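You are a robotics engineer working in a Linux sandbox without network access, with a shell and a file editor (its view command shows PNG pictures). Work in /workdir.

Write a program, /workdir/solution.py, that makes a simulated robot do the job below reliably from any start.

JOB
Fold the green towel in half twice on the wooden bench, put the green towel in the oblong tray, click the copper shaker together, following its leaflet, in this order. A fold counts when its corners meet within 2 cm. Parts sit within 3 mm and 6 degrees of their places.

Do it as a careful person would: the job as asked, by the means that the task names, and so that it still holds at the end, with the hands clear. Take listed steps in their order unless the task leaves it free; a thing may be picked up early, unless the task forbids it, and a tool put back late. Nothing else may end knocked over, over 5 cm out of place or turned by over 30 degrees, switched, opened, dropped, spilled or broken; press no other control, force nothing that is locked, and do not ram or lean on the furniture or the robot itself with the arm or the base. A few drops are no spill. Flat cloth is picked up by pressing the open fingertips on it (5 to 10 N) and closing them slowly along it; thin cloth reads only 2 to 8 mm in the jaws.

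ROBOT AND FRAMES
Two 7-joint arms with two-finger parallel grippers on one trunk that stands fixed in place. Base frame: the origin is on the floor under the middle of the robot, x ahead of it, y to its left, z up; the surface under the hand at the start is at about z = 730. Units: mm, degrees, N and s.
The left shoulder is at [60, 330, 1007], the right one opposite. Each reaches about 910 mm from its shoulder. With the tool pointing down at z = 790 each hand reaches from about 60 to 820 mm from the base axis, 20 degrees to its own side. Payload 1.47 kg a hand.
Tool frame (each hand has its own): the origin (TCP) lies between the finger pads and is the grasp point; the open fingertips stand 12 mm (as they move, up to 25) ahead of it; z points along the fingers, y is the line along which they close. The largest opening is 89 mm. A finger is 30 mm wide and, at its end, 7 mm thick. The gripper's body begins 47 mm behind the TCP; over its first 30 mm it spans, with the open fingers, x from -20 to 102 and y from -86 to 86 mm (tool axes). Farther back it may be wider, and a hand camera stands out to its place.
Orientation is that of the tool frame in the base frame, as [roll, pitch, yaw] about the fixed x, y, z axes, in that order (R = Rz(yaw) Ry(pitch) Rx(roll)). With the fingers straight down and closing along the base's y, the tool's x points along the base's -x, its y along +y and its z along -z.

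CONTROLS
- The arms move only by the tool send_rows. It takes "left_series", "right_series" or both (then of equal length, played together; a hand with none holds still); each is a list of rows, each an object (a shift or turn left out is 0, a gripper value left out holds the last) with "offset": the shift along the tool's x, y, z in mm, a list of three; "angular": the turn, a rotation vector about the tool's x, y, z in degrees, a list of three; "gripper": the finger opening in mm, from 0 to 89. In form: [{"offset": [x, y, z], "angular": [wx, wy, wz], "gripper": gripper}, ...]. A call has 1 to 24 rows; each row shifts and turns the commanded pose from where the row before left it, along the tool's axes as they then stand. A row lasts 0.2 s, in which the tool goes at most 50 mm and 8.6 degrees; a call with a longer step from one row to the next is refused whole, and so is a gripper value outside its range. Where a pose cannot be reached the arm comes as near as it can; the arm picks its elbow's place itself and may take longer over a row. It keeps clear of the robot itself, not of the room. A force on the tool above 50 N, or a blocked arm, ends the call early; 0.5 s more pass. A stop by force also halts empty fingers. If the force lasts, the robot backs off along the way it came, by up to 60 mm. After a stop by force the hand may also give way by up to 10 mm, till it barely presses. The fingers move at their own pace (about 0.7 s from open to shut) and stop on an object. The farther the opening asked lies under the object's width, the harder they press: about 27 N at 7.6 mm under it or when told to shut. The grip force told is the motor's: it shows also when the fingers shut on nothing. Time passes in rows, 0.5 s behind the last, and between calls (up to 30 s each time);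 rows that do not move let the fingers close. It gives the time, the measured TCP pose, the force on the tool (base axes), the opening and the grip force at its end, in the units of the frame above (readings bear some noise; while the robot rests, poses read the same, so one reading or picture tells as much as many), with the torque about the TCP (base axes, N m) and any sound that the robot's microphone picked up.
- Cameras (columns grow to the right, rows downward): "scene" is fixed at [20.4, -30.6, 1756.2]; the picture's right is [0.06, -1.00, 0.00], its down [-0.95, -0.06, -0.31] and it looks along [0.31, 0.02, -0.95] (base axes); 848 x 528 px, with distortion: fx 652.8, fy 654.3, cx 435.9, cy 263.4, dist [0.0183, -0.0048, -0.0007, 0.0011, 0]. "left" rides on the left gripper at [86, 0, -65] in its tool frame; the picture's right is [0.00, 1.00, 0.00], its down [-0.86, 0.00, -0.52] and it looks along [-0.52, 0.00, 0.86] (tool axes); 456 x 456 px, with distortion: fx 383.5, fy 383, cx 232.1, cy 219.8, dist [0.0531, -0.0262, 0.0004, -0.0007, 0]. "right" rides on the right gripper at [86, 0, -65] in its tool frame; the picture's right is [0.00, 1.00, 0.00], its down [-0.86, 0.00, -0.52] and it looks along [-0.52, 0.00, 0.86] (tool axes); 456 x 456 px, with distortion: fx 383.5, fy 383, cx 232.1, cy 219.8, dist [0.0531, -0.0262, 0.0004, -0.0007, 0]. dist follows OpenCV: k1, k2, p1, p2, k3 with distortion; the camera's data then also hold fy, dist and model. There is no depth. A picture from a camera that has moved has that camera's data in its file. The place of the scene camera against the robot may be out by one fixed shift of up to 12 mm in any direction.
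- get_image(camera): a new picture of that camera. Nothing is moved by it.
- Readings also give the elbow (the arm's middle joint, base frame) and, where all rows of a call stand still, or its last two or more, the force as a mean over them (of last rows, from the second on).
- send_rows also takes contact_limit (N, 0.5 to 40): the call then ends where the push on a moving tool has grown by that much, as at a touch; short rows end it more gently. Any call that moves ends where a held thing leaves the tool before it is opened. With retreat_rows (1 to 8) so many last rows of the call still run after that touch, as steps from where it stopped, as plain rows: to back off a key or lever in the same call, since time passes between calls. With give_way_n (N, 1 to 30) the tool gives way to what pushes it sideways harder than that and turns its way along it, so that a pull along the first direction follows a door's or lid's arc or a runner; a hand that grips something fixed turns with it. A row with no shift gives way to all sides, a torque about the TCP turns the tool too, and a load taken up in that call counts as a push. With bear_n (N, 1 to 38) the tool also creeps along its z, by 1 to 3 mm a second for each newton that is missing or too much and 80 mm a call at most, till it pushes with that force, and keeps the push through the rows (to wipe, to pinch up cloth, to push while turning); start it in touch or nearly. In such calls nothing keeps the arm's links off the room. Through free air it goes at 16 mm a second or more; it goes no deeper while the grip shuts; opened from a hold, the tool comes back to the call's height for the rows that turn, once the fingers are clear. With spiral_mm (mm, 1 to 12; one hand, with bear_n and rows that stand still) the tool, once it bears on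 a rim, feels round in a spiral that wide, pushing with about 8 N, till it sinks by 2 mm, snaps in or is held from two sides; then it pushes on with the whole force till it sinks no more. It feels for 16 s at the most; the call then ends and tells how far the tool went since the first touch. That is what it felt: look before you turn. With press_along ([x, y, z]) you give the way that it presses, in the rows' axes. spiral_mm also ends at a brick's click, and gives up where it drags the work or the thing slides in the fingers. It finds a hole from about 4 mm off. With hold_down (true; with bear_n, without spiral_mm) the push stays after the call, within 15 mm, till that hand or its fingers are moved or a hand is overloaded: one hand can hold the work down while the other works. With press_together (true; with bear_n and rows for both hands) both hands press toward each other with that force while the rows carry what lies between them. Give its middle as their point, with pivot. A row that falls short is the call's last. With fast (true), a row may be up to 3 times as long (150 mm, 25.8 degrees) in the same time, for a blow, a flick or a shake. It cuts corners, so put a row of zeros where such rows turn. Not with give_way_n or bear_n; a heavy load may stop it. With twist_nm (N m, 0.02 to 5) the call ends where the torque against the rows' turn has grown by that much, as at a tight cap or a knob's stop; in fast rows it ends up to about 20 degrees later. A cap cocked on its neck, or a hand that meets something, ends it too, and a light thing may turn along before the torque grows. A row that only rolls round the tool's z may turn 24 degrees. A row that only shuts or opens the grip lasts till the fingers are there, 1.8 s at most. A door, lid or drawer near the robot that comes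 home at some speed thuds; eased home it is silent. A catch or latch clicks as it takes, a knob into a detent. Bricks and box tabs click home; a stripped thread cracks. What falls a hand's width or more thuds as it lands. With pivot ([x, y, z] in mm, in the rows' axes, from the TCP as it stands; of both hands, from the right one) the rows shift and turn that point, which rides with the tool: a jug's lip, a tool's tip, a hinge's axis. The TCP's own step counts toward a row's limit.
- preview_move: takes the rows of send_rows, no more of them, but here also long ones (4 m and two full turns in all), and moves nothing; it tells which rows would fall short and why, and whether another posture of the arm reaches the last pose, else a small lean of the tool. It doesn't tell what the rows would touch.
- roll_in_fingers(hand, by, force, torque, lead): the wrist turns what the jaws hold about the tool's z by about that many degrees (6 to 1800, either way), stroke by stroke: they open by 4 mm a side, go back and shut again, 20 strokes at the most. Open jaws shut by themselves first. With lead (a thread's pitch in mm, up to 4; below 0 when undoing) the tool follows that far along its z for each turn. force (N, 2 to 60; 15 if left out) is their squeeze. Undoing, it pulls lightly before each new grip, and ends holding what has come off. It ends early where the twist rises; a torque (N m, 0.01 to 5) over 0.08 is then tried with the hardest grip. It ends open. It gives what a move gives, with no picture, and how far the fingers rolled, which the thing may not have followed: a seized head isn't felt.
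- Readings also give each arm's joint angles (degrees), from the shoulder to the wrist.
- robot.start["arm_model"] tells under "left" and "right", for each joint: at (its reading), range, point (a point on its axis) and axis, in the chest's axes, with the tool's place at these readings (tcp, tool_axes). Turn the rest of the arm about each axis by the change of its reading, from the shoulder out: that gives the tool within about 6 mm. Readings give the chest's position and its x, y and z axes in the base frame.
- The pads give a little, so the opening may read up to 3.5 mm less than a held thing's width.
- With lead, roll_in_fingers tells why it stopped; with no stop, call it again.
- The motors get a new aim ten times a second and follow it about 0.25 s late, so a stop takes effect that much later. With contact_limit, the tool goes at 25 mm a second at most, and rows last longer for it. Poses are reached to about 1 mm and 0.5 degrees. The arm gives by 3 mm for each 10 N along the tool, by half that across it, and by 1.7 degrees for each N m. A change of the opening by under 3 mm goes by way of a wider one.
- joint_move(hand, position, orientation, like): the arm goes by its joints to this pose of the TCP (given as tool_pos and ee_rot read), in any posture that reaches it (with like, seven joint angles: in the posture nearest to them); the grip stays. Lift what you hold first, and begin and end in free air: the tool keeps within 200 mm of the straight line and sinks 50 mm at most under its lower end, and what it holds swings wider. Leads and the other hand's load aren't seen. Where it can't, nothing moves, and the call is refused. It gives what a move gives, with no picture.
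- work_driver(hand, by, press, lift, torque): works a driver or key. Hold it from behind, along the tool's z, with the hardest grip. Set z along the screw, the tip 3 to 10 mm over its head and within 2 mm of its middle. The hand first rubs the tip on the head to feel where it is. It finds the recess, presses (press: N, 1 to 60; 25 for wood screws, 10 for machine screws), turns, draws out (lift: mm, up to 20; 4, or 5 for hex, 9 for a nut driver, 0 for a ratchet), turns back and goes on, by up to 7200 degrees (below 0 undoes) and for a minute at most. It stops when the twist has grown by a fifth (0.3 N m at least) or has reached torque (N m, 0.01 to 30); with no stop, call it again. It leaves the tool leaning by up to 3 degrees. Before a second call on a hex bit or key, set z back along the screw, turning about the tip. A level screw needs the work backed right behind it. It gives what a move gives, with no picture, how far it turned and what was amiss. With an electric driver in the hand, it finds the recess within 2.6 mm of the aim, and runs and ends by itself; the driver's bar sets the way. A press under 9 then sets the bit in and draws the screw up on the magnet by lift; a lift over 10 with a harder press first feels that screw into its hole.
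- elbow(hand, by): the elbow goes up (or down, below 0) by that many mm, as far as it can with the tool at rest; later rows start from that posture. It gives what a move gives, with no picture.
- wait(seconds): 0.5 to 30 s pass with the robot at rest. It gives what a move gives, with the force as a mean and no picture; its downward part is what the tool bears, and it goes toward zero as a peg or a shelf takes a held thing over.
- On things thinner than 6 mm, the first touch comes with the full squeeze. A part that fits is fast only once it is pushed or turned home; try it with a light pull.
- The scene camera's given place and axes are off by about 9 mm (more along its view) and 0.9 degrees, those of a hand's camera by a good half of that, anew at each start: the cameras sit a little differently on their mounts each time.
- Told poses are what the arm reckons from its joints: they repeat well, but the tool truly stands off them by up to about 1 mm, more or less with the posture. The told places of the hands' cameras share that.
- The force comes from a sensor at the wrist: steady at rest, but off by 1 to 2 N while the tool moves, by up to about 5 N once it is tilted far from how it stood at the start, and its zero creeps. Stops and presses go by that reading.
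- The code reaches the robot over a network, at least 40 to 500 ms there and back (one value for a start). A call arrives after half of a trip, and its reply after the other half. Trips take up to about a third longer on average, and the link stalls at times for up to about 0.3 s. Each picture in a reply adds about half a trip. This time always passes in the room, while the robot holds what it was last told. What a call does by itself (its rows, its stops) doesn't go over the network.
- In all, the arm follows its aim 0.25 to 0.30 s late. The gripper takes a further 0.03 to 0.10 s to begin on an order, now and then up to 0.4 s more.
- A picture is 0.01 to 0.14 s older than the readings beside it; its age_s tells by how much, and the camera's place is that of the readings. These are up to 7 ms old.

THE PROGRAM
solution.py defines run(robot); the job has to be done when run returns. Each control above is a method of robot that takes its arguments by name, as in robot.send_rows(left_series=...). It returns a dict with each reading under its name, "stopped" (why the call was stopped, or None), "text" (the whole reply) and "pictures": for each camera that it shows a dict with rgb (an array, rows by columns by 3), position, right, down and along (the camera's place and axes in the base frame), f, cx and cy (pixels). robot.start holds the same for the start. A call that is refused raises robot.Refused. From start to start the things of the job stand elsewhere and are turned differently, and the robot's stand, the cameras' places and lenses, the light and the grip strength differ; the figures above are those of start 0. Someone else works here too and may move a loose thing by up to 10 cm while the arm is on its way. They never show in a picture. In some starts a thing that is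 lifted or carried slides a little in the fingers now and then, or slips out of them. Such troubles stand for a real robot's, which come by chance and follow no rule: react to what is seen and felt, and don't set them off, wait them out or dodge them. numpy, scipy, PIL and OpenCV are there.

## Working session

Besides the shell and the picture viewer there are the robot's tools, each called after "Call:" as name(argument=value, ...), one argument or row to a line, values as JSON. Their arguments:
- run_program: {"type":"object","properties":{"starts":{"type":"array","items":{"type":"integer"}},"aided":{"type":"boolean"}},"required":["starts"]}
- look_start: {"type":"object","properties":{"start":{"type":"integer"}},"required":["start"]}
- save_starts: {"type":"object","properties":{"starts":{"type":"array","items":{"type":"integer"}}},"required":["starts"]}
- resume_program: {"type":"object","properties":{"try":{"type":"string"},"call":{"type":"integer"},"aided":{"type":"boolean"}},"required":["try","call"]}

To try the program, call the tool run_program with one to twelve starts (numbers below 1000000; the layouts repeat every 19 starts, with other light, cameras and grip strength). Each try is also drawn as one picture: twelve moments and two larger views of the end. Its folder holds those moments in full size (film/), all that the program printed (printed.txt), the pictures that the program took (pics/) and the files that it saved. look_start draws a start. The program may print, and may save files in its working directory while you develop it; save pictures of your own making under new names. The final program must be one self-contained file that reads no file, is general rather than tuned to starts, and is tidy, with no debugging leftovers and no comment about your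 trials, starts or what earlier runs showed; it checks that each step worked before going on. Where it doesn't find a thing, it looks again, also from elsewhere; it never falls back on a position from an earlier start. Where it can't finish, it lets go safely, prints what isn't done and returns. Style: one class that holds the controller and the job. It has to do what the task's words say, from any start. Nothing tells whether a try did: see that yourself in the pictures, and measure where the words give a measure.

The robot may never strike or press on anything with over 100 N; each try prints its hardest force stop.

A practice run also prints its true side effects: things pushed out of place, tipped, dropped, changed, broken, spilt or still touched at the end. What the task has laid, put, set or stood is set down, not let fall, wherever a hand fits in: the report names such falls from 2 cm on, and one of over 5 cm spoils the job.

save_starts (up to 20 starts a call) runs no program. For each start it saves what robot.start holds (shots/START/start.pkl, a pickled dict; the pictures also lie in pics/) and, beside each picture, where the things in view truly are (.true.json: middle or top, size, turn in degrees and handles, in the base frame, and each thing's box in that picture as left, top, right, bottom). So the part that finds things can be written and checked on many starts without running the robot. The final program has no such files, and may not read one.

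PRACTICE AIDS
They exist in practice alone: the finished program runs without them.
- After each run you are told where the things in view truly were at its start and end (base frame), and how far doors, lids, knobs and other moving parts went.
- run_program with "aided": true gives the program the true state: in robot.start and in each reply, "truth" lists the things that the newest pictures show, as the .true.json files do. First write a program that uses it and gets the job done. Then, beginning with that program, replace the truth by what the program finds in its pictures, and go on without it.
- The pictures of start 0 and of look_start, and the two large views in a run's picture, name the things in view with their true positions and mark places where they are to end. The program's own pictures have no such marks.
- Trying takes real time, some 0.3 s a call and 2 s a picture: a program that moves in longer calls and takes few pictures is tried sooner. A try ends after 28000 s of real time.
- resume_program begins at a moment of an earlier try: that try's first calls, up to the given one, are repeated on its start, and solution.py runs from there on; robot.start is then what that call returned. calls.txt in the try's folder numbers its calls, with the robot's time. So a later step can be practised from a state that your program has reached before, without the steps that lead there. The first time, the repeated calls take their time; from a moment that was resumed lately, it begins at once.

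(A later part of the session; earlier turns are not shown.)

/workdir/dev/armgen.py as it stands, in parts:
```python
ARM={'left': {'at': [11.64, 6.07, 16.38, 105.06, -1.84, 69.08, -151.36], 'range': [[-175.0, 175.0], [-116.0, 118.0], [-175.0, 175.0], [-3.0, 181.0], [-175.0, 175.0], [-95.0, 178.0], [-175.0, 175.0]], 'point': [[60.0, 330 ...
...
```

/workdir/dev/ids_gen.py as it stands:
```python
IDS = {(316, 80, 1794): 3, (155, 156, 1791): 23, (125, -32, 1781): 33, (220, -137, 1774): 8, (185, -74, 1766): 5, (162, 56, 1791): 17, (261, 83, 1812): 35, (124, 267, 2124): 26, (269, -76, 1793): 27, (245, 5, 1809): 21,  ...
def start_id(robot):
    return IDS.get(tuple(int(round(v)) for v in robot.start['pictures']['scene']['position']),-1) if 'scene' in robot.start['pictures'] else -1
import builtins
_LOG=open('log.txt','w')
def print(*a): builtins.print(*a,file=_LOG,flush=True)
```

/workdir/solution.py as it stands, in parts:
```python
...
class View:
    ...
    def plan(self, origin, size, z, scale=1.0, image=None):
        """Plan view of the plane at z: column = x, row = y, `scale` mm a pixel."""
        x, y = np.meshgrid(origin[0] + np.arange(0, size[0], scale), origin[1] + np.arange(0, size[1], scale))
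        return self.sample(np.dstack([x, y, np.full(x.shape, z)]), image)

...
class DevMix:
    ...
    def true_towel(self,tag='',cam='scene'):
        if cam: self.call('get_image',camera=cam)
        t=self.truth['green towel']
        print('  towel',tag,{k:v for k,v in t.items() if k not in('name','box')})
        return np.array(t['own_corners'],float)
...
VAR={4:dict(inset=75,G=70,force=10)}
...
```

View /workdir/my/a.png

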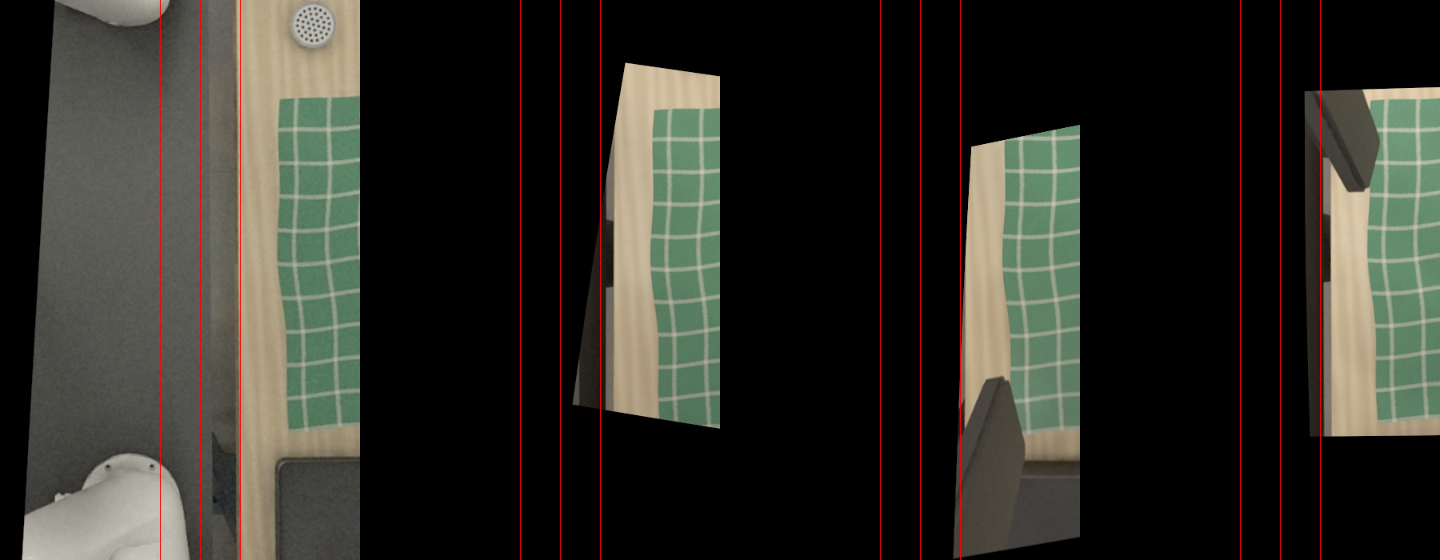

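```bash
cd /workdir/dev
cat > a_geom.py <<'E'
"""Fold the towel twice, lay it in the tray and click the shaker together.

Lengths are in mm and angles in degrees, in the robot's base frame. A pose is the vector
[x, y, z, heading, tilt x, tilt y]: the heading is the way the hand camera stands out, and the
tilt is a rotation vector that leans the fingers away from straight down.
"""
from types import SimpleNamespace

import cv2
import numpy as np
from scipy.optimize import least_squares
from scipy.spatial.transform import Rotation

HANDS = ("left", "right")
SIDE = {"left": 1, "right": -1}
OTHER = {"left": "right", "right": "left"}
BENCH_Z = 730.0
CLOTH_Z = BENCH_Z + 1.5
REACH = 705.0
OPEN = 89.0
CAMERA_PLACE = np.array([86.0, 0.0, -65.0])
CAMERA_SLANT = 31.2
TOWEL_SIZE = np.array([300.0, 423.0])
TRAY_SIZE = (268.0, 203.0)
TRAY_FLOOR_Z = BENCH_Z + 4.0
TRAY_RIM_Z = BENCH_Z + 20.0


# ---------------------------------------------------------------- geometry

def wrap(angle, period=360.0):
    return (angle + period / 2) % period - period / 2


def bearing(v):
    return float(np.degrees(np.arctan2(v[1], v[0])))


def direction(angle):
    return np.array([np.cos(np.radians(angle)), np.sin(np.radians(angle))])


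def across(v):
    return np.array([-v[1], v[0]])


def unit(v):
    return np.asarray(v, float) / np.linalg.norm(v)


def distance(a, b):
    return float(np.hypot(a[0] - b[0], a[1] - b[1]))


def pose(xy, z, heading, tilt=(0.0, 0.0)):
    return np.array([xy[0], xy[1], z, heading, tilt[0], tilt[1]], float)


def shifted(p, xy=(0.0, 0.0), z=0.0):
    return p + np.array([xy[0], xy[1], z, 0.0, 0.0, 0.0])


def lean(toward, angle):
    """The tilt that points the fingers by `angle` toward the bearing `toward`."""
    return -across(direction(toward)) * angle


def axes(p):
    upright = Rotation.from_euler("xz", [180.0, p[3]], degrees=True)
    return (Rotation.from_rotvec([p[4], p[5], 0.0], degrees=True) * upright).as_matrix()


def tips(opening):
    """How far the fingertips stand ahead of the TCP; they swing forward as the jaws shut."""
    return float(np.sqrt(55.0 ** 2 - (opening / 2 - 9.5) ** 2) - 30.0)


def view_pose(target, height, heading, slant=0.0):
    """The pose from which the hand camera, `height` above the bench, looks at `target`."""
    p = pose((0, 0), 0, heading, lean(heading, CAMERA_SLANT - slant))
    camera = np.append(target[:2] + direction(heading) * height * np.tan(np.radians(slant)), BENCH_Z + height)
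    p[:3] = camera - axes(p) @ CAMERA_PLACE
    return p

E
cat > b_vision.py <<'E'

# ---------------------------------------------------------------- cameras

def make_view(picture, mount=np.zeros(6)):
    """A picture with its camera model; `mount` corrects the camera's place and turn."""
    told = Rotation.from_matrix(np.array([picture[k] for k in ("right", "down", "along")], float).T)
    return SimpleNamespace(
        rgb=np.ascontiguousarray(picture["rgb"]),
        matrix=np.array([[picture["f"], 0, picture["cx"]],
                         [0, picture.get("fy", picture["f"]), picture["cy"]], [0, 0, 1.0]]),
        dist=np.array(picture.get("dist", np.zeros(5)), float),
        position=np.array(picture["position"], float) + told.apply(mount[:3]),
        frame=(told * Rotation.from_rotvec(mount[3:], degrees=True)).as_matrix())


def at_height(xy, z):
    xy = np.asarray(xy, float)
    return np.concatenate([xy, np.full(xy.shape[:-1] + (1,), float(z))], -1)


def project(view, points):
    local = (points - view.position) @ view.frame
    depth = np.maximum(local[..., 2], 1.0)
    x, y = np.clip(local[..., 0] / depth, -1.3, 1.3), np.clip(local[..., 1] / depth, -1.3, 1.3)
    k1, k2, p1, p2, k3 = view.dist
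    r2 = x * x + y * y
    gain = 1 + r2 * (k1 + r2 * (k2 + r2 * k3))
    u = x * gain + 2 * p1 * x * y + p2 * (r2 + 2 * x * x)
    v = y * gain + 2 * p2 * x * y + p1 * (r2 + 2 * y * y)
    return np.stack([u, v], -1) * np.diag(view.matrix)[:2] + view.matrix[:2, 2]


def on_plane(view, pixels, z):
    flat = cv2.undistortPoints(np.asarray(pixels, float).reshape(-1, 1, 2), view.matrix, view.dist)[:, 0]
    rays = at_height(flat, 1.0) @ view.frame.T
    return view.position[:2] + rays[:, :2] * ((z - view.position[2]) / rays[:, 2])[:, None]


def sample(view, points, image=None):
    pixels = project(view, points).astype(np.float32)
    return cv2.remap(view.rgb if image is None else image, pixels, None, cv2.INTER_LINEAR)


def plan_grid(origin, size, z, scale=1.0):
    """The points of a plan view at height z: x along the columns, y along the rows."""
    x, y = np.meshgrid(origin[0] + np.arange(0, size[0], scale), origin[1] + np.arange(0, size[1], scale))
    return at_height(np.dstack([x, y]), z)


def disc(radius):
    return cv2.getStructuringElement(cv2.MORPH_ELLIPSE, (2 * radius + 1, 2 * radius + 1))


def chroma(rgb, blur=1.0):
    """Log ratios of red to green and of green to blue, and the log brightness."""
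    log = np.log(cv2.GaussianBlur(rgb.astype(np.float32), (0, 0), blur) + 6.0)
    return log[..., 0] - log[..., 1], log[..., 1] - log[..., 2], log.mean(-1)


def largest_blob(mask):
    outlines = cv2.findContours(mask.astype(np.uint8), cv2.RETR_EXTERNAL, cv2.CHAIN_APPROX_NONE)[0]
    blob = np.zeros(mask.shape, np.uint8)
    if outlines:
        cv2.drawContours(blob, [max(outlines, key=cv2.contourArea)], -1, 1, -1)
    return blob


def peak(three):
    """Where the parabola through three samples has its top, from the middle one."""
    a, b, c = three
    return float(0.5 * (a - c) / min(a - 2 * b + c, -1e-9))


def fit_mount(pictures, middle):
    """The mount correction under which the towel's checks fall on the same places in all pictures."""
    origin, size, half = np.asarray(middle) - 300.0, 600, 16
    grid = plan_grid(origin, (size, size), CLOTH_Z)
    mount = np.zeros(6)
    for search in (20, 6):
        views = [make_view(picture, mount) for picture in pictures]
        plans = [sample(view, grid) for view in views]
        insides = [cv2.erode(towel_mask(plan), disc(half + 3)) for plan in plans]
        greys = [cv2.GaussianBlur(plan[..., 0].astype(np.float32), (0, 0), 1.0) for plan in plans]
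        marks = cv2.goodFeaturesToTrack(greys[0], 80, 0.1, 25, mask=insides[0], blockSize=15)
        if marks is None:
            return None
        pairs, wide = [], half + search
        for k in range(1, len(views)):
            found = []
            for u, v in marks[:, 0].astype(int):
                if not insides[k][v, u] or min(u, v) < wide or max(u, v) >= size - wide:
                    continue
                score = cv2.matchTemplate(greys[k][v - wide:v + wide + 1, u - wide:u + wide + 1],
                                          greys[0][v - half:v + half + 1, u - half:u + half + 1],
                                          cv2.TM_CCOEFF_NORMED)
                _, best, _, (i, j) = cv2.minMaxLoc(score)
                if best > 0.8 and 0 < min(i, j) and max(i, j) < 2 * search:
                    found.append([[u, v], [u + i - search + peak(score[j, i - 1:i + 2]),
                                           v + j - search + peak(score[j - 1:j + 2, i])]])
            if len(found) < 6:
                return None
            points = at_height(origin + np.array(found), CLOTH_Z)
            pairs.append((pictures[k], project(views[0], points[:, 0]), project(views[k], points[:, 1])))

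        def misfit(m):
            first = make_view(pictures[0], m)
            gaps = [on_plane(first, a, CLOTH_Z) - on_plane(make_view(picture, m), b, CLOTH_Z)
                    for picture, a, b in pairs]
            return np.append(np.concatenate(gaps), m / [5, 5, 5, 0.5, 0.5, 0.5])

        mount = least_squares(misfit, mount, loss="soft_l1").x
    return mount if np.median(np.abs(misfit(mount))) < 1.0 else None


# ---------------------------------------------------------------- seeing the towel and the tray

def towel_mask(plan, scale=1.0):
    red, yellow, light = chroma(plan, 0.8)
    green = cv2.morphologyEx(((red < -0.2) & (yellow > 0.08)).astype(np.uint8), cv2.MORPH_OPEN, disc(1))
    reach = max(2, round(7 / scale))
    body = largest_blob(cv2.morphologyEx(green, cv2.MORPH_CLOSE, disc(reach)))
    near = cv2.dilate(body, disc(reach))
    around = (cv2.dilate(near, disc(2 * reach)) > near) & (yellow > 0.15)
    if not around.any():
        return body
    wood, cloth = np.median(red[around]), np.median(red[(green & body) > 0])
    dyed = (red < (wood + cloth) / 2 + 0.05) & (yellow > 0.05)
    stripe = (red < wood - 0.13) & (yellow > 0.05) & (light > np.median(light[body > 0]))
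    mask = cv2.morphologyEx(((dyed | stripe) & (near > 0)).astype(np.uint8) | body, cv2.MORPH_CLOSE, disc(2))
    return largest_blob(cv2.morphologyEx(mask, cv2.MORPH_OPEN, disc(2)))


def see_towel(view, middle, z=CLOTH_Z, span=640, scale=1.0):
    """The towel's outline, axes and size around `middle`, or None; `whole` if none of it is out of view."""
    origin = np.asarray(middle[:2], float) - span / 2
    mask = towel_mask(sample(view, plan_grid(origin, (span, span), z, scale)), scale)
    if mask.sum() * scale ** 2 < 2500:
        return None
    outline = cv2.findContours(mask, cv2.RETR_EXTERNAL, cv2.CHAIN_APPROX_NONE)[0][0][:, 0] * scale + origin
    centre, _, turn = cv2.minAreaRect(outline.astype(np.float32))
    pixels = project(view, at_height(outline, z))
    towel = SimpleNamespace(
        outline=outline, middle=np.array(centre), ahead=direction(wrap(turn, 90)),
        share=mask.sum() * scale ** 2 / TOWEL_SIZE.prod(),
        whole=bool((pixels > 4).all() and (pixels < np.array(view.rgb.shape[1::-1]) - 5).all()))
    towel.left = across(towel.ahead)
    towel.left = unit(sum(side * corner(towel, end, side) for end in (1, -1) for side in (1, -1)))
    towel.ahead = -across(towel.left)
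    towel.size = np.array([np.ptp(outline @ towel.ahead), np.ptp(outline @ towel.left)])
    return towel


def corner(towel, end, side):
    """The far (end 1) or near (-1), left (side 1) or right (-1) corner of the outline."""
    return towel.outline[np.argmax(towel.outline @ (end * towel.ahead + side * towel.left))]


def edge_point(towel, point, outward):
    """`point` moved along `outward` onto the towel's edge, as wide as a finger sees it; None if there is none."""
    along, aside = (towel.outline - point) @ outward, (towel.outline - point) @ across(outward)
    lanes = [along[np.abs(aside - lane) < 1.5] for lane in range(-15, 16, 3)]
    reaches = [lane.max() for lane in lanes if len(lane)]
    return point + outward * np.percentile(reaches, 75) if reaches else None

E
cat > c_ctrl.py <<'E'

class Job:
    """The controller of both arms and the steps of the job."""

    def __init__(self, robot):
        self.robot = robot
        self.state = robot.start
        self.arm_model = robot.start["arm_model"]
        self.chest = np.array(robot.start["chest position"], float)
        self.shoulder = {hand: self.chest[:2] + self.arm_model[hand]["point"][0][:2] for hand in HANDS}
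        self.mount = {camera: np.zeros(6) for camera in ("scene",) + HANDS}

    # ------------------------------------------------------------ controller

    def call(self, control, **arguments):
        reply = getattr(self.robot, control)(**arguments)
        if "left_tool_pos" in reply:
            self.state = reply
        return reply

    def picture(self, camera):
        return self.call("get_image", camera=camera)["pictures"][camera]

    def look(self, camera):
        return make_view(self.picture(camera), self.mount[camera])

    def width(self, hand):
        return self.state[hand + "_grip_width"]

    def azimuth(self, hand, xy):
        return bearing(np.asarray(xy[:2]) - self.shoulder[hand])

    def unwound(self, hand, p):
        """The pose with its heading counted so that turning to it never crosses the wrist's end stop."""
        out = self.azimuth(hand, p)
        return pose(p, p[2], out + wrap(p[3] - out), p[4:])

    def where(self, hand):
        turn = Rotation.from_euler("xyz", self.state[hand + "_ee_rot"], degrees=True)
        tilt = Rotation.align_vectors([turn.as_matrix()[:, 2]], [[0.0, 0.0, -1.0]])[0]
        place = self.state[hand + "_tool_pos"]
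        heading = bearing((tilt.inv() * turn).as_matrix()[:, 0])
        return self.unwound(hand, pose(place, place[2], heading, tilt.as_rotvec(degrees=True)))

    def move(self, paths, step=45.0, turn=7.0, **options):
        """Take each hand through its list of (pose, opening), in step; False if that was cut short."""
        at = {hand: self.where(hand) for hand in paths}
        rows = {hand: [] for hand in paths}
        for points in zip(*paths.values()):
            goal = {hand: self.unwound(hand, p) for hand, (p, _) in zip(paths, points)}
            ways = [goal[hand] - at[hand] for hand in paths]
            count = 1 + int(max(max(np.linalg.norm(way[:3]) / step, np.linalg.norm(way[3:]) / turn) for way in ways))
            for hand, (_, opening) in zip(paths, points):
                stations = np.linspace(at[hand], goal[hand], count + 1)
                for a, b in zip(stations, stations[1:]):
                    row = {"offset": (axes(a).T @ (b - a)[:3]).tolist(),
                           "angular": Rotation.from_matrix(axes(a).T @ axes(b)).as_rotvec(degrees=True).tolist()}
                    if opening is not None:
                        row["gripper"] = float(opening)
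                    rows[hand].append(row)
            at = goal
        for first in range(0, max(map(len, rows.values())), 24):
            series = {hand + "_series": rows[hand][first:first + 24] for hand in rows}
            reply = self.call("send_rows", **series, **options)
            if reply["stopped"] or "out of reach" in reply["text"]:
                return False
        return True

    def posture(self, hand, p):
        """Joint angles that reach the pose with the elbow up, and by how much they miss it."""
        model = self.arm_model[hand]
        p = self.unwound(hand, p)
        out, wanted, sign = self.azimuth(hand, p), axes(p), np.sign(model["axis"][0][2])

        def miss(angles):
            tcp, frame = np.array(model["tcp"], float), np.array(model["tool_axes"], float).T
            for k in reversed(range(7)):
                turn = Rotation.from_rotvec(unit(model["axis"][k]) * (angles[k] - model["at"][k]), degrees=True)
                tcp, frame = model["point"][k] + turn.apply(tcp - model["point"][k]), turn.as_matrix() @ frame
            return np.r_[self.chest + tcp - p[:3], 200 * (frame - wanted).ravel(), 0.05 * angles[2]]

        low, high = np.array(model["range"]).T
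        guess = np.clip([sign * out, 0.0, 0.0, 100.0, 0.0, 70.0, -sign * (p[3] - out)], low + 1, high - 1)
        fit = least_squares(miss, guess, bounds=(low, high), max_nfev=30)
        return fit.x, float(np.linalg.norm(fit.fun[:-1]))

    def swing(self, hand, *choices):
        """Go through free air to the first of these poses that the arm can take; False if there is none."""
        for p in choices:
            angles, miss = self.posture(hand, p)
            if miss > 5.0:
                continue
            try:
                reply = self.call("joint_move", hand=hand, position=p[:3].tolist(), like=angles.tolist(),
                                  orientation=Rotation.from_matrix(axes(p)).as_euler("xyz", degrees=True).tolist())
            except self.robot.Refused:
                if self.move({hand: [(p, None)]}):
                    return True
            else:
                if not reply["stopped"]:
                    return True
        return False

    def rise(self, hands, height=220.0):
        """Lift these hands straight up to that height above the bench."""
        low = {hand: self.where(hand) for hand in hands if self.where(hand)[2] < BENCH_Z + height - 5}
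        if low:
            self.move({hand: [(pose(p, BENCH_Z + height, p[3], p[4:]), None)] for hand, p in low.items()})

    def grip(self, hands, opening):
        if any(abs(self.width(hand) - opening) > 3 for hand in hands):
            self.move({hand: [(self.where(hand), opening)] * 3 for hand in hands})

    def park(self, hand):
        self.rise([hand])
        place = pose(self.shoulder[hand] + [240.0, SIDE[hand] * 140.0], BENCH_Z + 320, 0.0)
        if np.abs(self.where(hand) - place).max() > 10:
            self.swing(hand, place)

    def view_from_above(self, hand, target, height, heading=0.0, slant=3.0):
        """Aim the hand camera at `target`, from another side if the arm cannot do it from this one."""
        self.rise([hand])
        self.grip([hand], OPEN)
        out = self.azimuth(hand, target)
        self.swing(hand, view_pose(target, height, heading, slant),
                   *(view_pose(target, height, out, other) for other in (0.0, 15.0, -15.0, -30.0)))
        return self.picture(hand)

E
cat > d_towel.py <<'E'
    # ------------------------------------------------------------ towel

    def calibrate(self, hand, middle):
        """Find how the hand camera sits on its mount, from three views of the flat towel."""
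        out = self.azimuth(hand, middle)
        pictures = [self.view_from_above(hand, middle, 360, out + turn, 20.0) for turn in (-110, 110)]
        pictures.insert(0, self.view_from_above(hand, middle - [60.0, 0.0], 490, 0.0, 5.0))
        mount = fit_mount(pictures, middle)
        if mount is not None:
            self.mount[hand] = mount
        return mount is not None

    def survey_towel(self, hand, middle, height=490.0, z=CLOTH_Z):
        picture = self.view_from_above(hand, middle - [0.08 * height, 0.0], height)
        return see_towel(make_view(picture, self.mount[hand]), middle, z)

    def touch(self, poses, opening, force, floor=BENCH_Z):
        """Lower the fingertips onto the cloth at these poses and bear on it."""
        low = floor + tips(opening) + 9
        ready = self.move({hand: [(pose(p, low + above, p[3], p[4:]), opening) for above in (50, 12, 0)]
                           for hand, p in poses.items()}, step=35)
        return ready and self.move({hand: [(self.where(hand), opening)] * 9 for hand in poses}, bear_n=force)

    def iron(self, poses, floor=BENCH_Z):
        """Press down what the jaws have creased."""
        self.touch(poses, 10.0, 8.0, floor)
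        self.rise(poses, 80)

    def pinch(self, edges, depth, force=7.0, tilt=0.0, off=6.0):
        """Gather `depth` of cloth from an edge into the jaws: one finger pins it, the other sweeps it in.

        `edges` gives for each hand the point on the edge, the way out from the towel and the heading.
        """
        opening = depth + off
        back = opening / 2 - off - tips(opening) * np.sin(np.radians(tilt))
        poses = {hand: pose(point - outward * back, 0, heading, lean(bearing(-outward), tilt))
                 for hand, (point, outward, heading) in edges.items()}
        if not self.touch(poses, opening, force):
            return False
        widths = np.append(np.linspace(opening, 0, int(opening / 5) + 3)[1:], [0, 0])
        self.move({hand: [(shifted(self.where(hand), edges[hand][1] * (w - opening) / 2,
                                   FF * (tips(max(w, 19)) - tips(opening))), w)
                          for w in widths] for hand in edges}, bear_n=force)
        return all(self.width(hand) > 1.0 for hand in edges)

    def turn_over(self, ends, height, low):
        """Carry the held edge over in an arc, to `low` above the bench at `ends`."""
        paths = {}
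        for hand, end in ends.items():
            start = self.where(hand)
            paths[hand] = [(pose((start[:2] + end) / 2 + (start[:2] - end) / 2 * np.cos(np.pi * part),
                                 BENCH_Z + 3 + tips(0) + height * abs(np.sin(np.pi * part)) ** 1.3 + low * part,
                                 start[3] + TWIST * part), 0.0) for part in np.linspace(0, 1, 15)[1:]]
        return self.move(paths, step=22)

    def unroll(self, hands, onward, clearance, stroke):
        """Let go of the edge and stroke its rolled end flat."""
        held = {hand: self.where(hand) for hand in hands}
        self.move({hand: [(shifted(p, onward * 15), 32)] for hand, p in held.items()}, step=5)
        self.note("opened")
        low = BENCH_Z + tips(32) + clearance
        self.move({hand: [(pose(p[:2] + onward * way, low + up, p[3]), w)
                          for way, up, w in ((25, 0, 32), (stroke - 4, 0, 22), (stroke - 1, 0, 8), (stroke - 1, 40, 8))]
                   for hand, p in held.items()}, step=8)

E
cat > h_dev.py <<'E'

import time, pickle
class Dev(Job):
    npic=0; ncall=0; t0=time.time()
    def __init__(s,robot):
        s.k=start_id(robot)
        if 'arm_model' not in robot.start: robot.start['arm_model']=ARM
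        super().__init__(robot); s.truth={}; s.learn(robot.start)
    def learn(s,reply):
        for t in reply.get('truth') or []: s.truth[t['name']]=t
    def tagof(s):
        import sys
        f=sys._getframe(2); n=[]
        while f and len(n)<2:
            if f.f_code.co_name not in('call','move','swing','picture','look','<listcomp>','<dictcomp>'): n.append(f.f_code.co_name)
            f=f.f_back
        return '<'.join(n)
    def call(s,control,**a):
        tag=s.tagof()
        try: reply=super().call(control,**a)
        except s.robot.Refused as e:
            print('REFUSED',tag,control,str(e)[:300]); raise
        s.learn(reply); s.ncall+=1
        if control=='get_image':
            cam=a['camera']; p=dict(reply['pictures'][cam]); s.npic+=1
            name=f'p{s.npic:03d}_{cam}'
            cv2.imwrite(name+'.png',p.pop('rgb')[...,::-1])
            pickle.dump(dict(cam=p,state={k:v for k,v in s.state.items() if k not in('pictures','truth','arm_model')},truth=dict(s.truth),tag=tag,mount=s.mount[cam]),open(name+'.pkl','wb'))
            print(f'#{s.ncall} PIC',name,tag)
        elif control!='preview_move':
            hs=[h for h in HANDS if h+'_series' in a or a.get('hand')==h]
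            L=reply; I=lambda v:[int(round(x)) for x in v]
            print(f"#{s.ncall} [{tag}] {'' if control=='send_rows' else control}{'B' if 'bear_n' in a else ''} t={L['time_s']}",' | '.join(f"{h[0]} {np.round(s.where(h)[:3],1).tolist()} {I(s.where(h)[3:])} F{L[h+'_force']} w{L[h+'_grip_width']} g{L[h+'_grasp_force']} J{I(L[h+'_joint angles'])} M{L[h+'_moment']}" for h in hs))
            ex=[l for l in L['text'].split('\n') if not l.startswith(("left_","right_","chest","time_s","left joints","right joints"))]
            if ex: print('    !!',' / '.join(ex)[:500])
        return reply
    def corners(s):
        return np.array(s.truth['green towel']['own_corners'],float) if 'green towel' in s.truth else np.zeros((4,3))
    def note(s,tag):
        if 'green towel' not in s.truth: return 0
        if not any(t['name']=='green towel' for t in s.state.get('truth') or []): tag+='(stale)'
        t=s.truth['green towel']; C=s.corners(); d=max(np.linalg.norm(a-b) for a in C for b in C); e=max(distance(a,b) for a in C for b in C)
        I=lambda v:[int(round(x)) for x in v]
        print('  towel',tag,'NL',I(C[1]),'FL-NL',I(C[0]-C[1]),'NR-NL',I(C[2]-C[1]),'FR-NR',I(C[3]-C[2]),'top',int(t.get('top_z',0)),'open',t['lies_open'],'span',round(d),round(e))
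        return d
E
cat > f1.py <<'E'
FF=0.8; TWIST=0
def lay_path(s,h,tail,u,L,hd,floor):
    z0=floor+tips(0)+5
    P=[(-20,L+40),(-15,L+15),(15,L)]+[(L*x,L*(1-x**1.45)**(1/1.45)) for x in (.3,.5,.7,.85,.95,1)]
    return [(pose(tail+u*x,z0+z,hd),0) for x,z in P]
def cycle(s,V,c,target,u,floor,tag):
    h='left'; n=c.left*V['end']; D=V['D3']
    e=edge_point(c,corner(c,-1,V['end'])+c.ahead*V['in3'],n)
    L=(e-edge_point(c,e,-n))@n-D
    s.swing(h,pose(e-n*40,930,bearing(c.ahead)))
    s.pinch({h:(e,n,bearing(c.ahead))},D,V['F3'],V['tilt3']); s.note(f"pinched w{s.width(h)}"); s.look(h)
    w=s.where(h); w[4:]=0
    s.move({h:[(shifted(w,-n*5,.35*L),0),(shifted(w,-n*.25*L,.8*L),0),(shifted(w,-n*.5*L,L+60),0)]},step=22)
    d=s.note(f'lifted w{s.width(h)}')
    if d>130: return False
    hd=bearing(c.ahead)+wrap(bearing(u)-bearing(n)); a=direction(hd)
    tail=target-u*(L+D)/2+a*((e-c.middle)@c.ahead)
    P=lay_path(s,h,tail,u,L,hd,floor)
    s.move({h:[(shifted(P[0][0],z=20),0)]},step=25,turn=6); s.move({h:P},step=12); s.note('down')
    w=s.where(h)
    s.move({h:[(shifted(w,u*g/2,tips(g)-tips(0)),g) for g in (20,40,60,D)]},step=12); s.note('open')
    s.rise([h],90); s.note('up'); s.look(h)
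    K=w[:2]+u*D-a*V['in3']
    s.iron({h:pose(w[:2]+u*D/2,0,hd)},floor); s.note('iron ridge')
    s.iron({h:pose(K-u*16+a*14,0,hd)},floor); s.note(tag)
    return True
def run(robot):
    s=Dev(robot); k=s.k
    V=dict(D1=38,in1=55,r1=6,zw1=12,D2=46,in2=38,r2=4,zw2=14,tilt2=1.0,H2=158,D3=80,in3=40,F3=10,tilt3=2,end=1)
    V.update(VAR.get(k,{})); print(k,VAR.get(k))
    s.rise(HANDS,330); s.park('right'); s.park('left')
    c=see_towel(s.look('scene'),(550,0),span=1400,scale=3.0); print('coarse',c.middle.round(),c.share,s.truth['green towel']['centre']); T=c.middle
    s.calibrate('left',T); s.park('left'); s.calibrate('right',T); print(s.mount)
    c=see_towel(s.look('right'),T); C=s.corners()
    print('  towel errs',[(corner(c,a,l)-C[i,:2]).round().tolist() for i,(a,l) in enumerate(((1,1),(-1,1),(-1,-1),(1,-1)))]); s.note('flat')
    E={h:edge_point(c,corner(c,1,l)-l*c.left*V['in1'],c.ahead) for h,l in SIDE.items()}
    HD={h:bearing(-l*c.left) for h,l in SIDE.items()}
    for h in ('right','left'): s.swing(h,pose(E[h]-c.ahead*70,980,HD[h]))
    s.pinch({h:(E[h],c.ahead,HD[h]) for h in HANDS},V['D1'])
    N={h:corner(c,-1,l)-l*c.left*V['in1'] for h,l in SIDE.items()}
    ends={h:N[h]+c.ahead*(V['D1']+V['r1']+(corner(c,1,l)-E[h])@c.ahead) for h,l in SIDE.items()}
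    s.turn_over(ends,98,9); s.note('over')
    s.unroll(HANDS,-c.ahead,V['zw1'],V['D1']+V['r1']); s.note('unrolled')
    s.iron({h:pose(N[h]+c.ahead*16,0,HD[h]) for h in HANDS}); s.note('FOLD1')
    s.rise(HANDS); T=c.middle-c.ahead*75
    h=min(HANDS,key=lambda h:max(distance(T+l*c.left*215,s.shoulder[h]) for l in(1,-1)))
    s.park(OTHER[h]); c=s.survey_towel(h,T,z=733)
    n=-c.left; hd=bearing(c.ahead)
    e=edge_point(c,corner(c,-1,-1)+c.ahead*V['in2'],n)
    s.swing(h,pose(e-n*20,930,hd))
    s.pinch({h:(e,n,hd)},V['D2'],8,V['tilt2']); s.note(f'pinched2 w{s.width(h)}')
    K=corner(c,-1,1)
    s.turn_over({h:K+c.ahead*V['in2']+n*(V['D2']+V['r2'])},V['H2'],13); s.note('over'); s.look(h)
    s.unroll([h],-n,V['zw2'],V['D2']+V['r2']); s.note('unrolled')
    s.iron({h:pose(K+c.ahead*14+n*16,0,hd)}); d=s.note('FOLD2')
    T=T+c.left*105
    if h!='left': s.park(h)
    h='left'; c=s.survey_towel(h,T,300,736)
    if d>60: return
    s.swing(h,pose(c.middle,900,bearing(c.ahead)))
    s.touch({h:pose(c.middle,0,bearing(c.ahead))},60,5); s.move({h:[(shifted(s.where(h),c.ahead*30-c.left*50),60)]},step=8,bear_n=5); T=c.middle+c.ahead*30-c.left*50
    c=s.survey_towel(h,T,300,736)
    if not cycle(s,V,c,c.middle,c.left*V['end'],BENCH_Z,'CYCLE1'): return
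    s.view_from_above(h,T+[60,200],480)
    c=s.survey_towel(h,T,300,736)
    tr=s.truth['tray']
    if cycle(s,V,c,np.array(tr['top'][:2]),-direction(tr['yaw']+90) if V['end']==1 else -direction(tr['yaw']+90),TRAY_FLOOR_Z,'TRAY'):
        s.view_from_above(h,np.array(tr['top'][:2]),300,90*V['end'])
E
cat > bd.sh <<'E'
#!/bin/bash
cd /workdir/dev; (cat a_geom.py b_vision.py c_ctrl.py d_towel.py ids_gen.py armgen.py h_dev.py; echo "VAR=$2"; cat $1) > ../solution.py; python3 -m py_compile ../solution.py
E
chmod +x bd.sh; ./bd.sh f1.py "{0:{},1:dict(in3=55),2:dict(in3=25,in1=70),4:dict(end=-1,in3=75),5:dict(end=-1,in3=50,in1=40),6:dict(D3=68,D2=40),7:dict(D3=68,in3=55,D2=52),9:dict(in3=70,H2=140),10:dict(end=-1,in3=60,D3=65,zw1=16,zw2=18),14:dict(tilt3=1,F3=14,in2=32),15:dict(in2=44,H2=175),16:dict(D3=72,in3=30,D1=44)}"
```

```text
(no output)
```

Call:
run_program(
  starts=[0,1,2,4,5,6,7,9,10,14,15,16],
  aided=true,
)

```text
start 0: the program ran to its end; ended at 219 s after 104 calls; force stops 0; side effects: none; picture: runs/019_start0/film.png
truly, at the start (base frame, mm): green towel middle [405.0, 29.0, 731.0], its own corners [[563.0, 244.0, 731.0], [262.0, 247.0, 731.0], [254.0, -176.0, 731.0], [554.0, -179.0, 732.0]], 100% lying open; wooden bench top [499.0, -251.0, 730.0], turned 90.0 degrees; tray top [375.0, 375.0, 734.0], turned -90.0 degrees; shaker boot middle [414.0, -257.0, 739.0], turned 8.0 degrees; shaker tin middle [443.0, -345.0, 774.0], turned -84.0 degrees; strainer middle [294.0, -267.0, 737.0], turned 77.0 degrees; shaker dome middle [514.0, -225.0, 751.0], turned 74.0 degrees; shaker cap middle [264.0, -369.0, 739.0], turned -141.0 degrees; brandy middle [562.0, -430.0, 739.0], turned -90.0 degrees; blue box left front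 ear middle [494.0, -504.0, 731.0], turned to -0.0 degrees (shut 90.0, open 0.0); blue box inner wall middle [378.0, -451.0, 731.0], turned to 0.0 degrees (shut 90.0, open 0.0); curacao middle [562.0, -535.0, 739.0], turned -90.0 degrees; blue box wall top middle [378.0, -478.0, 731.0], turned to -0.0 degrees (shut 90.0, open 0.0); blue box front wall middle [378.0, -505.0, 731.0], turned to -0.0 degrees (shut 90.0, open 0.0); blue box left side middle [494.0, -616.0, 731.0], turned to 0.0 degrees (shut 90.0, open 0.0); shaker leaflet middle [702.0, -170.0, 863.0], turned -90.0 degrees
truly, at the end (base frame, mm): green towel middle [390.0, 373.0, 742.0], its own corners [[313.0, 295.0, 739.0], [324.0, 305.0, 735.0], [286.0, 318.0, 740.0], [300.0, 326.0, 735.0]], 23% lying open; wooden bench top [499.0, -251.0, 730.0], turned 90.0 degrees; tray top [375.0, 375.0, 734.0], turned -90.0 degrees; shaker boot middle [414.0, -257.0, 739.0], turned 8.0 degrees; shaker tin middle [443.0, -345.0, 774.0], turned -84.0 degrees; strainer middle [294.0, -267.0, 737.0], turned 77.0 degrees; shaker dome middle [514.0, -225.0, 751.0], turned 74.0 degrees; shaker cap middle [264.0, -369.0, 739.0], turned -141.0 degrees; oblong tray middle [375.0, 375.0, 740.0], turned -90.0 degrees; green shot cup middle [440.0, 580.0, 758.0], turned 90.0 degrees; blue box right front ear middle [263.0, -504.0, 731.0], turned to -0.0 degrees (shut 90.0, open 0.0); yellow shot cup middle [520.0, 580.0, 758.0], turned 90.0 degrees; blue box wall top middle [378.0, -478.0, 731.0], turned to -0.0 degrees (shut 90.0, open 0.0); blue box inner wall middle [378.0, -451.0, 731.0], turned to 0.0 degrees (shut 90.0, open 0.0); blue box front wall middle [378.0, -505.0, 731.0], turned to -0.0 degrees (shut 90.0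, open 0.0); blue box right side middle [263.0, -616.0, 731.0], turned to 0.0 degrees (shut 90.0, open 0.0)
truly, parts that move: blue box left front ear turns from 90 (shut) to 0 (open) degrees: -0 at the start, -0 to -0 on the way, -0 at the end; blue box inner wall turns from 90 (shut) to 0 (open) degrees: 0 at the start, 0 to 0 on the way, 0 at the end; blue box wall top turns from 90 (shut) to 0 (open) degrees: -0 at the start, -0 to -0 on the way, -0 at the end; blue box front wall turns from 90 (shut) to 0 (open) degrees: -0 at the start, -0 to -0 on the way, -0 at the end; blue box left side turns from 90 (shut) to 0 (open) degrees: 0 at the start, 0 to 0 on the way, 0 at the end; blue box right front ear turns from 90 (shut) to 0 (open) degrees: -0 at the start, -0 to -0 on the way, -0 at the end; blue box right side turns from 90 (shut) to 0 (open) degrees: 0 at the start, 0 to 0 on the way, 0 at the end

start 1: the program ran to its end; ended at 214 s after 104 calls; force stops 0; side effects: none; picture: runs/019_start1/film.png
truly, at the start (base frame, mm): green towel middle [537.0, 39.0, 731.0], its own corners [[690.0, 255.0, 731.0], [390.0, 253.0, 731.0], [390.0, -170.0, 731.0], [690.0, -166.0, 732.0]], 100% lying open; wooden bench top [649.0, -251.0, 730.0], turned 90.0 degrees; tray top [541.0, 354.0, 734.0], turned -89.0 degrees; shaker boot middle [499.0, -354.0, 739.0], turned -81.0 degrees; shaker tin middle [654.0, -279.0, 774.0], turned 81.0 degrees; strainer middle [495.0, -266.0, 737.0], turned -4.0 degrees; shaker dome middle [405.0, -267.0, 751.0], turned -80.0 degrees; shaker cap middle [381.0, -362.0, 739.0], turned -176.0 degrees; blue box inner wall middle [528.0, -451.0, 731.0], turned to 0.0 degrees (shut 90.0, open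 0.0); blue box wall top middle [528.0, -478.0, 731.0], turned to -0.0 degrees (shut 90.0, open 0.0); blue box front wall middle [528.0, -505.0, 731.0], turned to -0.0 degrees (shut 90.0, open 0.0); blue box right front ear middle [413.0, -504.0, 731.0], turned to -0.0 degrees (shut 90.0, open 0.0); brandy middle [712.0, -429.0, 739.0], turned -90.0 degrees; blue box left front ear middle [644.0, -504.0, 731.0], turned to -0.0 degrees (shut 90.0, open 0.0); oblong tray middle [541.0, 354.0, 740.0], turned -89.0 degrees; curacao middle [712.0, -534.0, 739.0], turned -90.0 degrees
truly, at the end (base frame, mm): green towel middle [574.0, 375.0, 745.0], its own corners [[471.0, 317.0, 738.0], [626.0, 345.0, 739.0], [456.0, 310.0, 736.0], [466.0, 326.0, 735.0]], 23% lying open; tray top [543.0, 362.0, 734.0], turned -92.0 degrees; shaker boot middle [499.0, -354.0, 739.0], turned -81.0 degrees; shaker tin middle [654.0, -279.0, 774.0], turned 81.0 degrees; strainer middle [495.0, -266.0, 737.0], turned -4.0 degrees; shaker dome middle [405.0, -267.0, 751.0], turned -80.0 degrees; shaker cap middle [381.0, -362.0, 739.0], turned -176.0 degrees; oblong tray middle [543.0, 362.0, 740.0], turned -92.0 degrees; green shot cup middle [590.0, 580.0, 758.0], turned 90.0 degrees; ring handle middle [505.0, 580.0, 760.0], turned 90.0 degrees; yellow shot cup middle [670.0, 580.0, 758.0], turned 90.0 degrees; blue box right front ear middle [413.0, -504.0, 731.0], turned to -0.0 degrees (shut 90.0, open 0.0); blue box right side middle [413.0, -616.0, 731.0], turned to 0.0 degrees (shut 90.0, open 0.0); blue shot cup middle [590.0, 655.0, 758.0], turned 90.0 degrees; cover ring middle [505.0, 655.0, 736.0], turned 90.0 degrees; red shot cup middle [670.0, 655.0, 758.0], turned 90.0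 degrees
truly, parts that move: blue box inner wall turns from 90 (shut) to 0 (open) degrees: 0 at the start, 0 to 0 on the way, 0 at the end; blue box wall top turns from 90 (shut) to 0 (open) degrees: -0 at the start, -0 to -0 on the way, -0 at the end; blue box front wall turns from 90 (shut) to 0 (open) degrees: -0 at the start, -0 to -0 on the way, -0 at the end; blue box right front ear turns from 90 (shut) to 0 (open) degrees: -0 at the start, -0 to -0 on the way, -0 at the end; blue box left front ear turns from 90 (shut) to 0 (open) degrees: -0 at the start, -0 to -0 on the way, -0 at the end; blue box right side turns from 90 (shut) to 0 (open) degrees: 0 at the start, 0 to 0 on the way, 0 at the end

start 2: the program ran to its end; ended at 214 s after 104 calls; force stops 0; side effects: none; picture: runs/019_start2/film.png
truly, at the start (base frame, mm): green towel middle [505.0, 29.0, 731.0], its own corners [[663.0, 244.0, 731.0], [362.0, 247.0, 731.0], [354.0, -176.0, 731.0], [654.0, -179.0, 732.0]], 100% lying open; wooden bench top [599.0, -251.0, 730.0], turned 90.0 degrees; shaker boot middle [463.0, -249.0, 739.0], turned -140.0 degrees; shaker tin middle [456.0, -364.0, 774.0], turned 99.0 degrees; strainer middle [349.0, -268.0, 737.0], turned 23.0 degrees; shaker dome middle [591.0, -318.0, 751.0], turned -44.0 degrees; shaker cap middle [616.0, -224.0, 739.0], turned 118.0 degrees; blue box inner wall middle [478.0, -451.0, 731.0], turned to 0.0 degrees (shut 90.0, open 0.0); blue box wall top middle [478.0, -478.0, 731.0], turned to -0.0 degrees (shut 90.0, open 0.0); blue box right front ear middle [363.0, -504.0, 731.0], turned to -0.0 degrees (shut 90.0, open 0.0); blue box front wall middle [478.0, -505.0, 731.0], turned to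 -0.0 degrees (shut 90.0, open 0.0); blue box left front ear middle [594.0, -504.0, 731.0], turned to -0.0 degrees (shut 90.0, open 0.0); blue box right side middle [363.0, -616.0, 731.0], turned to 0.0 degrees (shut 90.0, open 0.0); brandy middle [662.0, -429.0, 739.0], turned -90.0 degrees; blue box middle [478.0, -616.0, 731.0], turned -180.0 degrees
truly, at the end (base frame, mm): green towel middle [520.0, 357.0, 744.0], its own corners [[460.0, 303.0, 737.0], [472.0, 319.0, 738.0], [432.0, 302.0, 735.0], [459.0, 310.0, 735.0]], 24% lying open; wooden bench top [599.0, -251.0, 730.0], turned 90.0 degrees; tray top [499.0, 364.0, 734.0], turned -93.0 degrees; shaker boot middle [463.0, -249.0, 739.0], turned -140.0 degrees; shaker tin middle [456.0, -364.0, 774.0], turned 99.0 degrees; strainer middle [349.0, -268.0, 737.0], turned 23.0 degrees; shaker dome middle [591.0, -318.0, 751.0], turned -44.0 degrees; shaker cap middle [616.0, -224.0, 739.0], turned 118.0 degrees; oblong tray middle [499.0, 364.0, 740.0], turned -93.0 degrees; green shot cup middle [540.0, 580.0, 758.0], turned 90.0 degrees; ring handle middle [455.0, 580.0, 760.0], turned 90.0 degrees; yellow shot cup middle [620.0, 580.0, 758.0], turned 90.0 degrees; blue box right front ear middle [363.0, -504.0, 731.0], turned to -0.0 degrees (shut 90.0, open 0.0); blue box right side middle [363.0, -616.0, 731.0], turned to 0.0 degrees (shut 90.0, open 0.0); blue box wall top middle [478.0, -478.0, 731.0], turned to -0.0 degrees (shut 90.0, open 0.0); blue box inner wall middle [478.0, -451.0, 731.0], turned to 0.0 degrees (shut 90.0, open 0.0)
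truly, parts that move: blue box inner wall turns from 90 (shut) to 0 (open) degrees: 0 at the start, 0 to 0 on the way, 0 at the end; blue box wall top turns from 90 (shut) to 0 (open) degrees: -0 at the start, -0 to -0 on the way, -0 at the end; blue box right front ear turns from 90 (shut) to 0 (open) degrees: -0 at the start, -0 to -0 on the way, -0 at the end; blue box front wall turns from 90 (shut) to 0 (open) degrees: -0 at the start, -0 to -0 on the way, -0 at the end; blue box left front ear turns from 90 (shut) to 0 (open) degrees: -0 at the start, -0 to -0 on the way, -0 at the end; blue box right side turns from 90 (shut) to 0 (open) degrees: 0 at the start, 0 to 0 on the way, 0 at the end; blue box back wall turns from 90 (shut) to 0 (open) degrees: -0 at the start, -0 to -0 on the way, -0 at the end

start 4: the program ran to its end; ended at 217 s after 104 calls; force stops 0; side effects: none; picture: runs/019_start4/film.png
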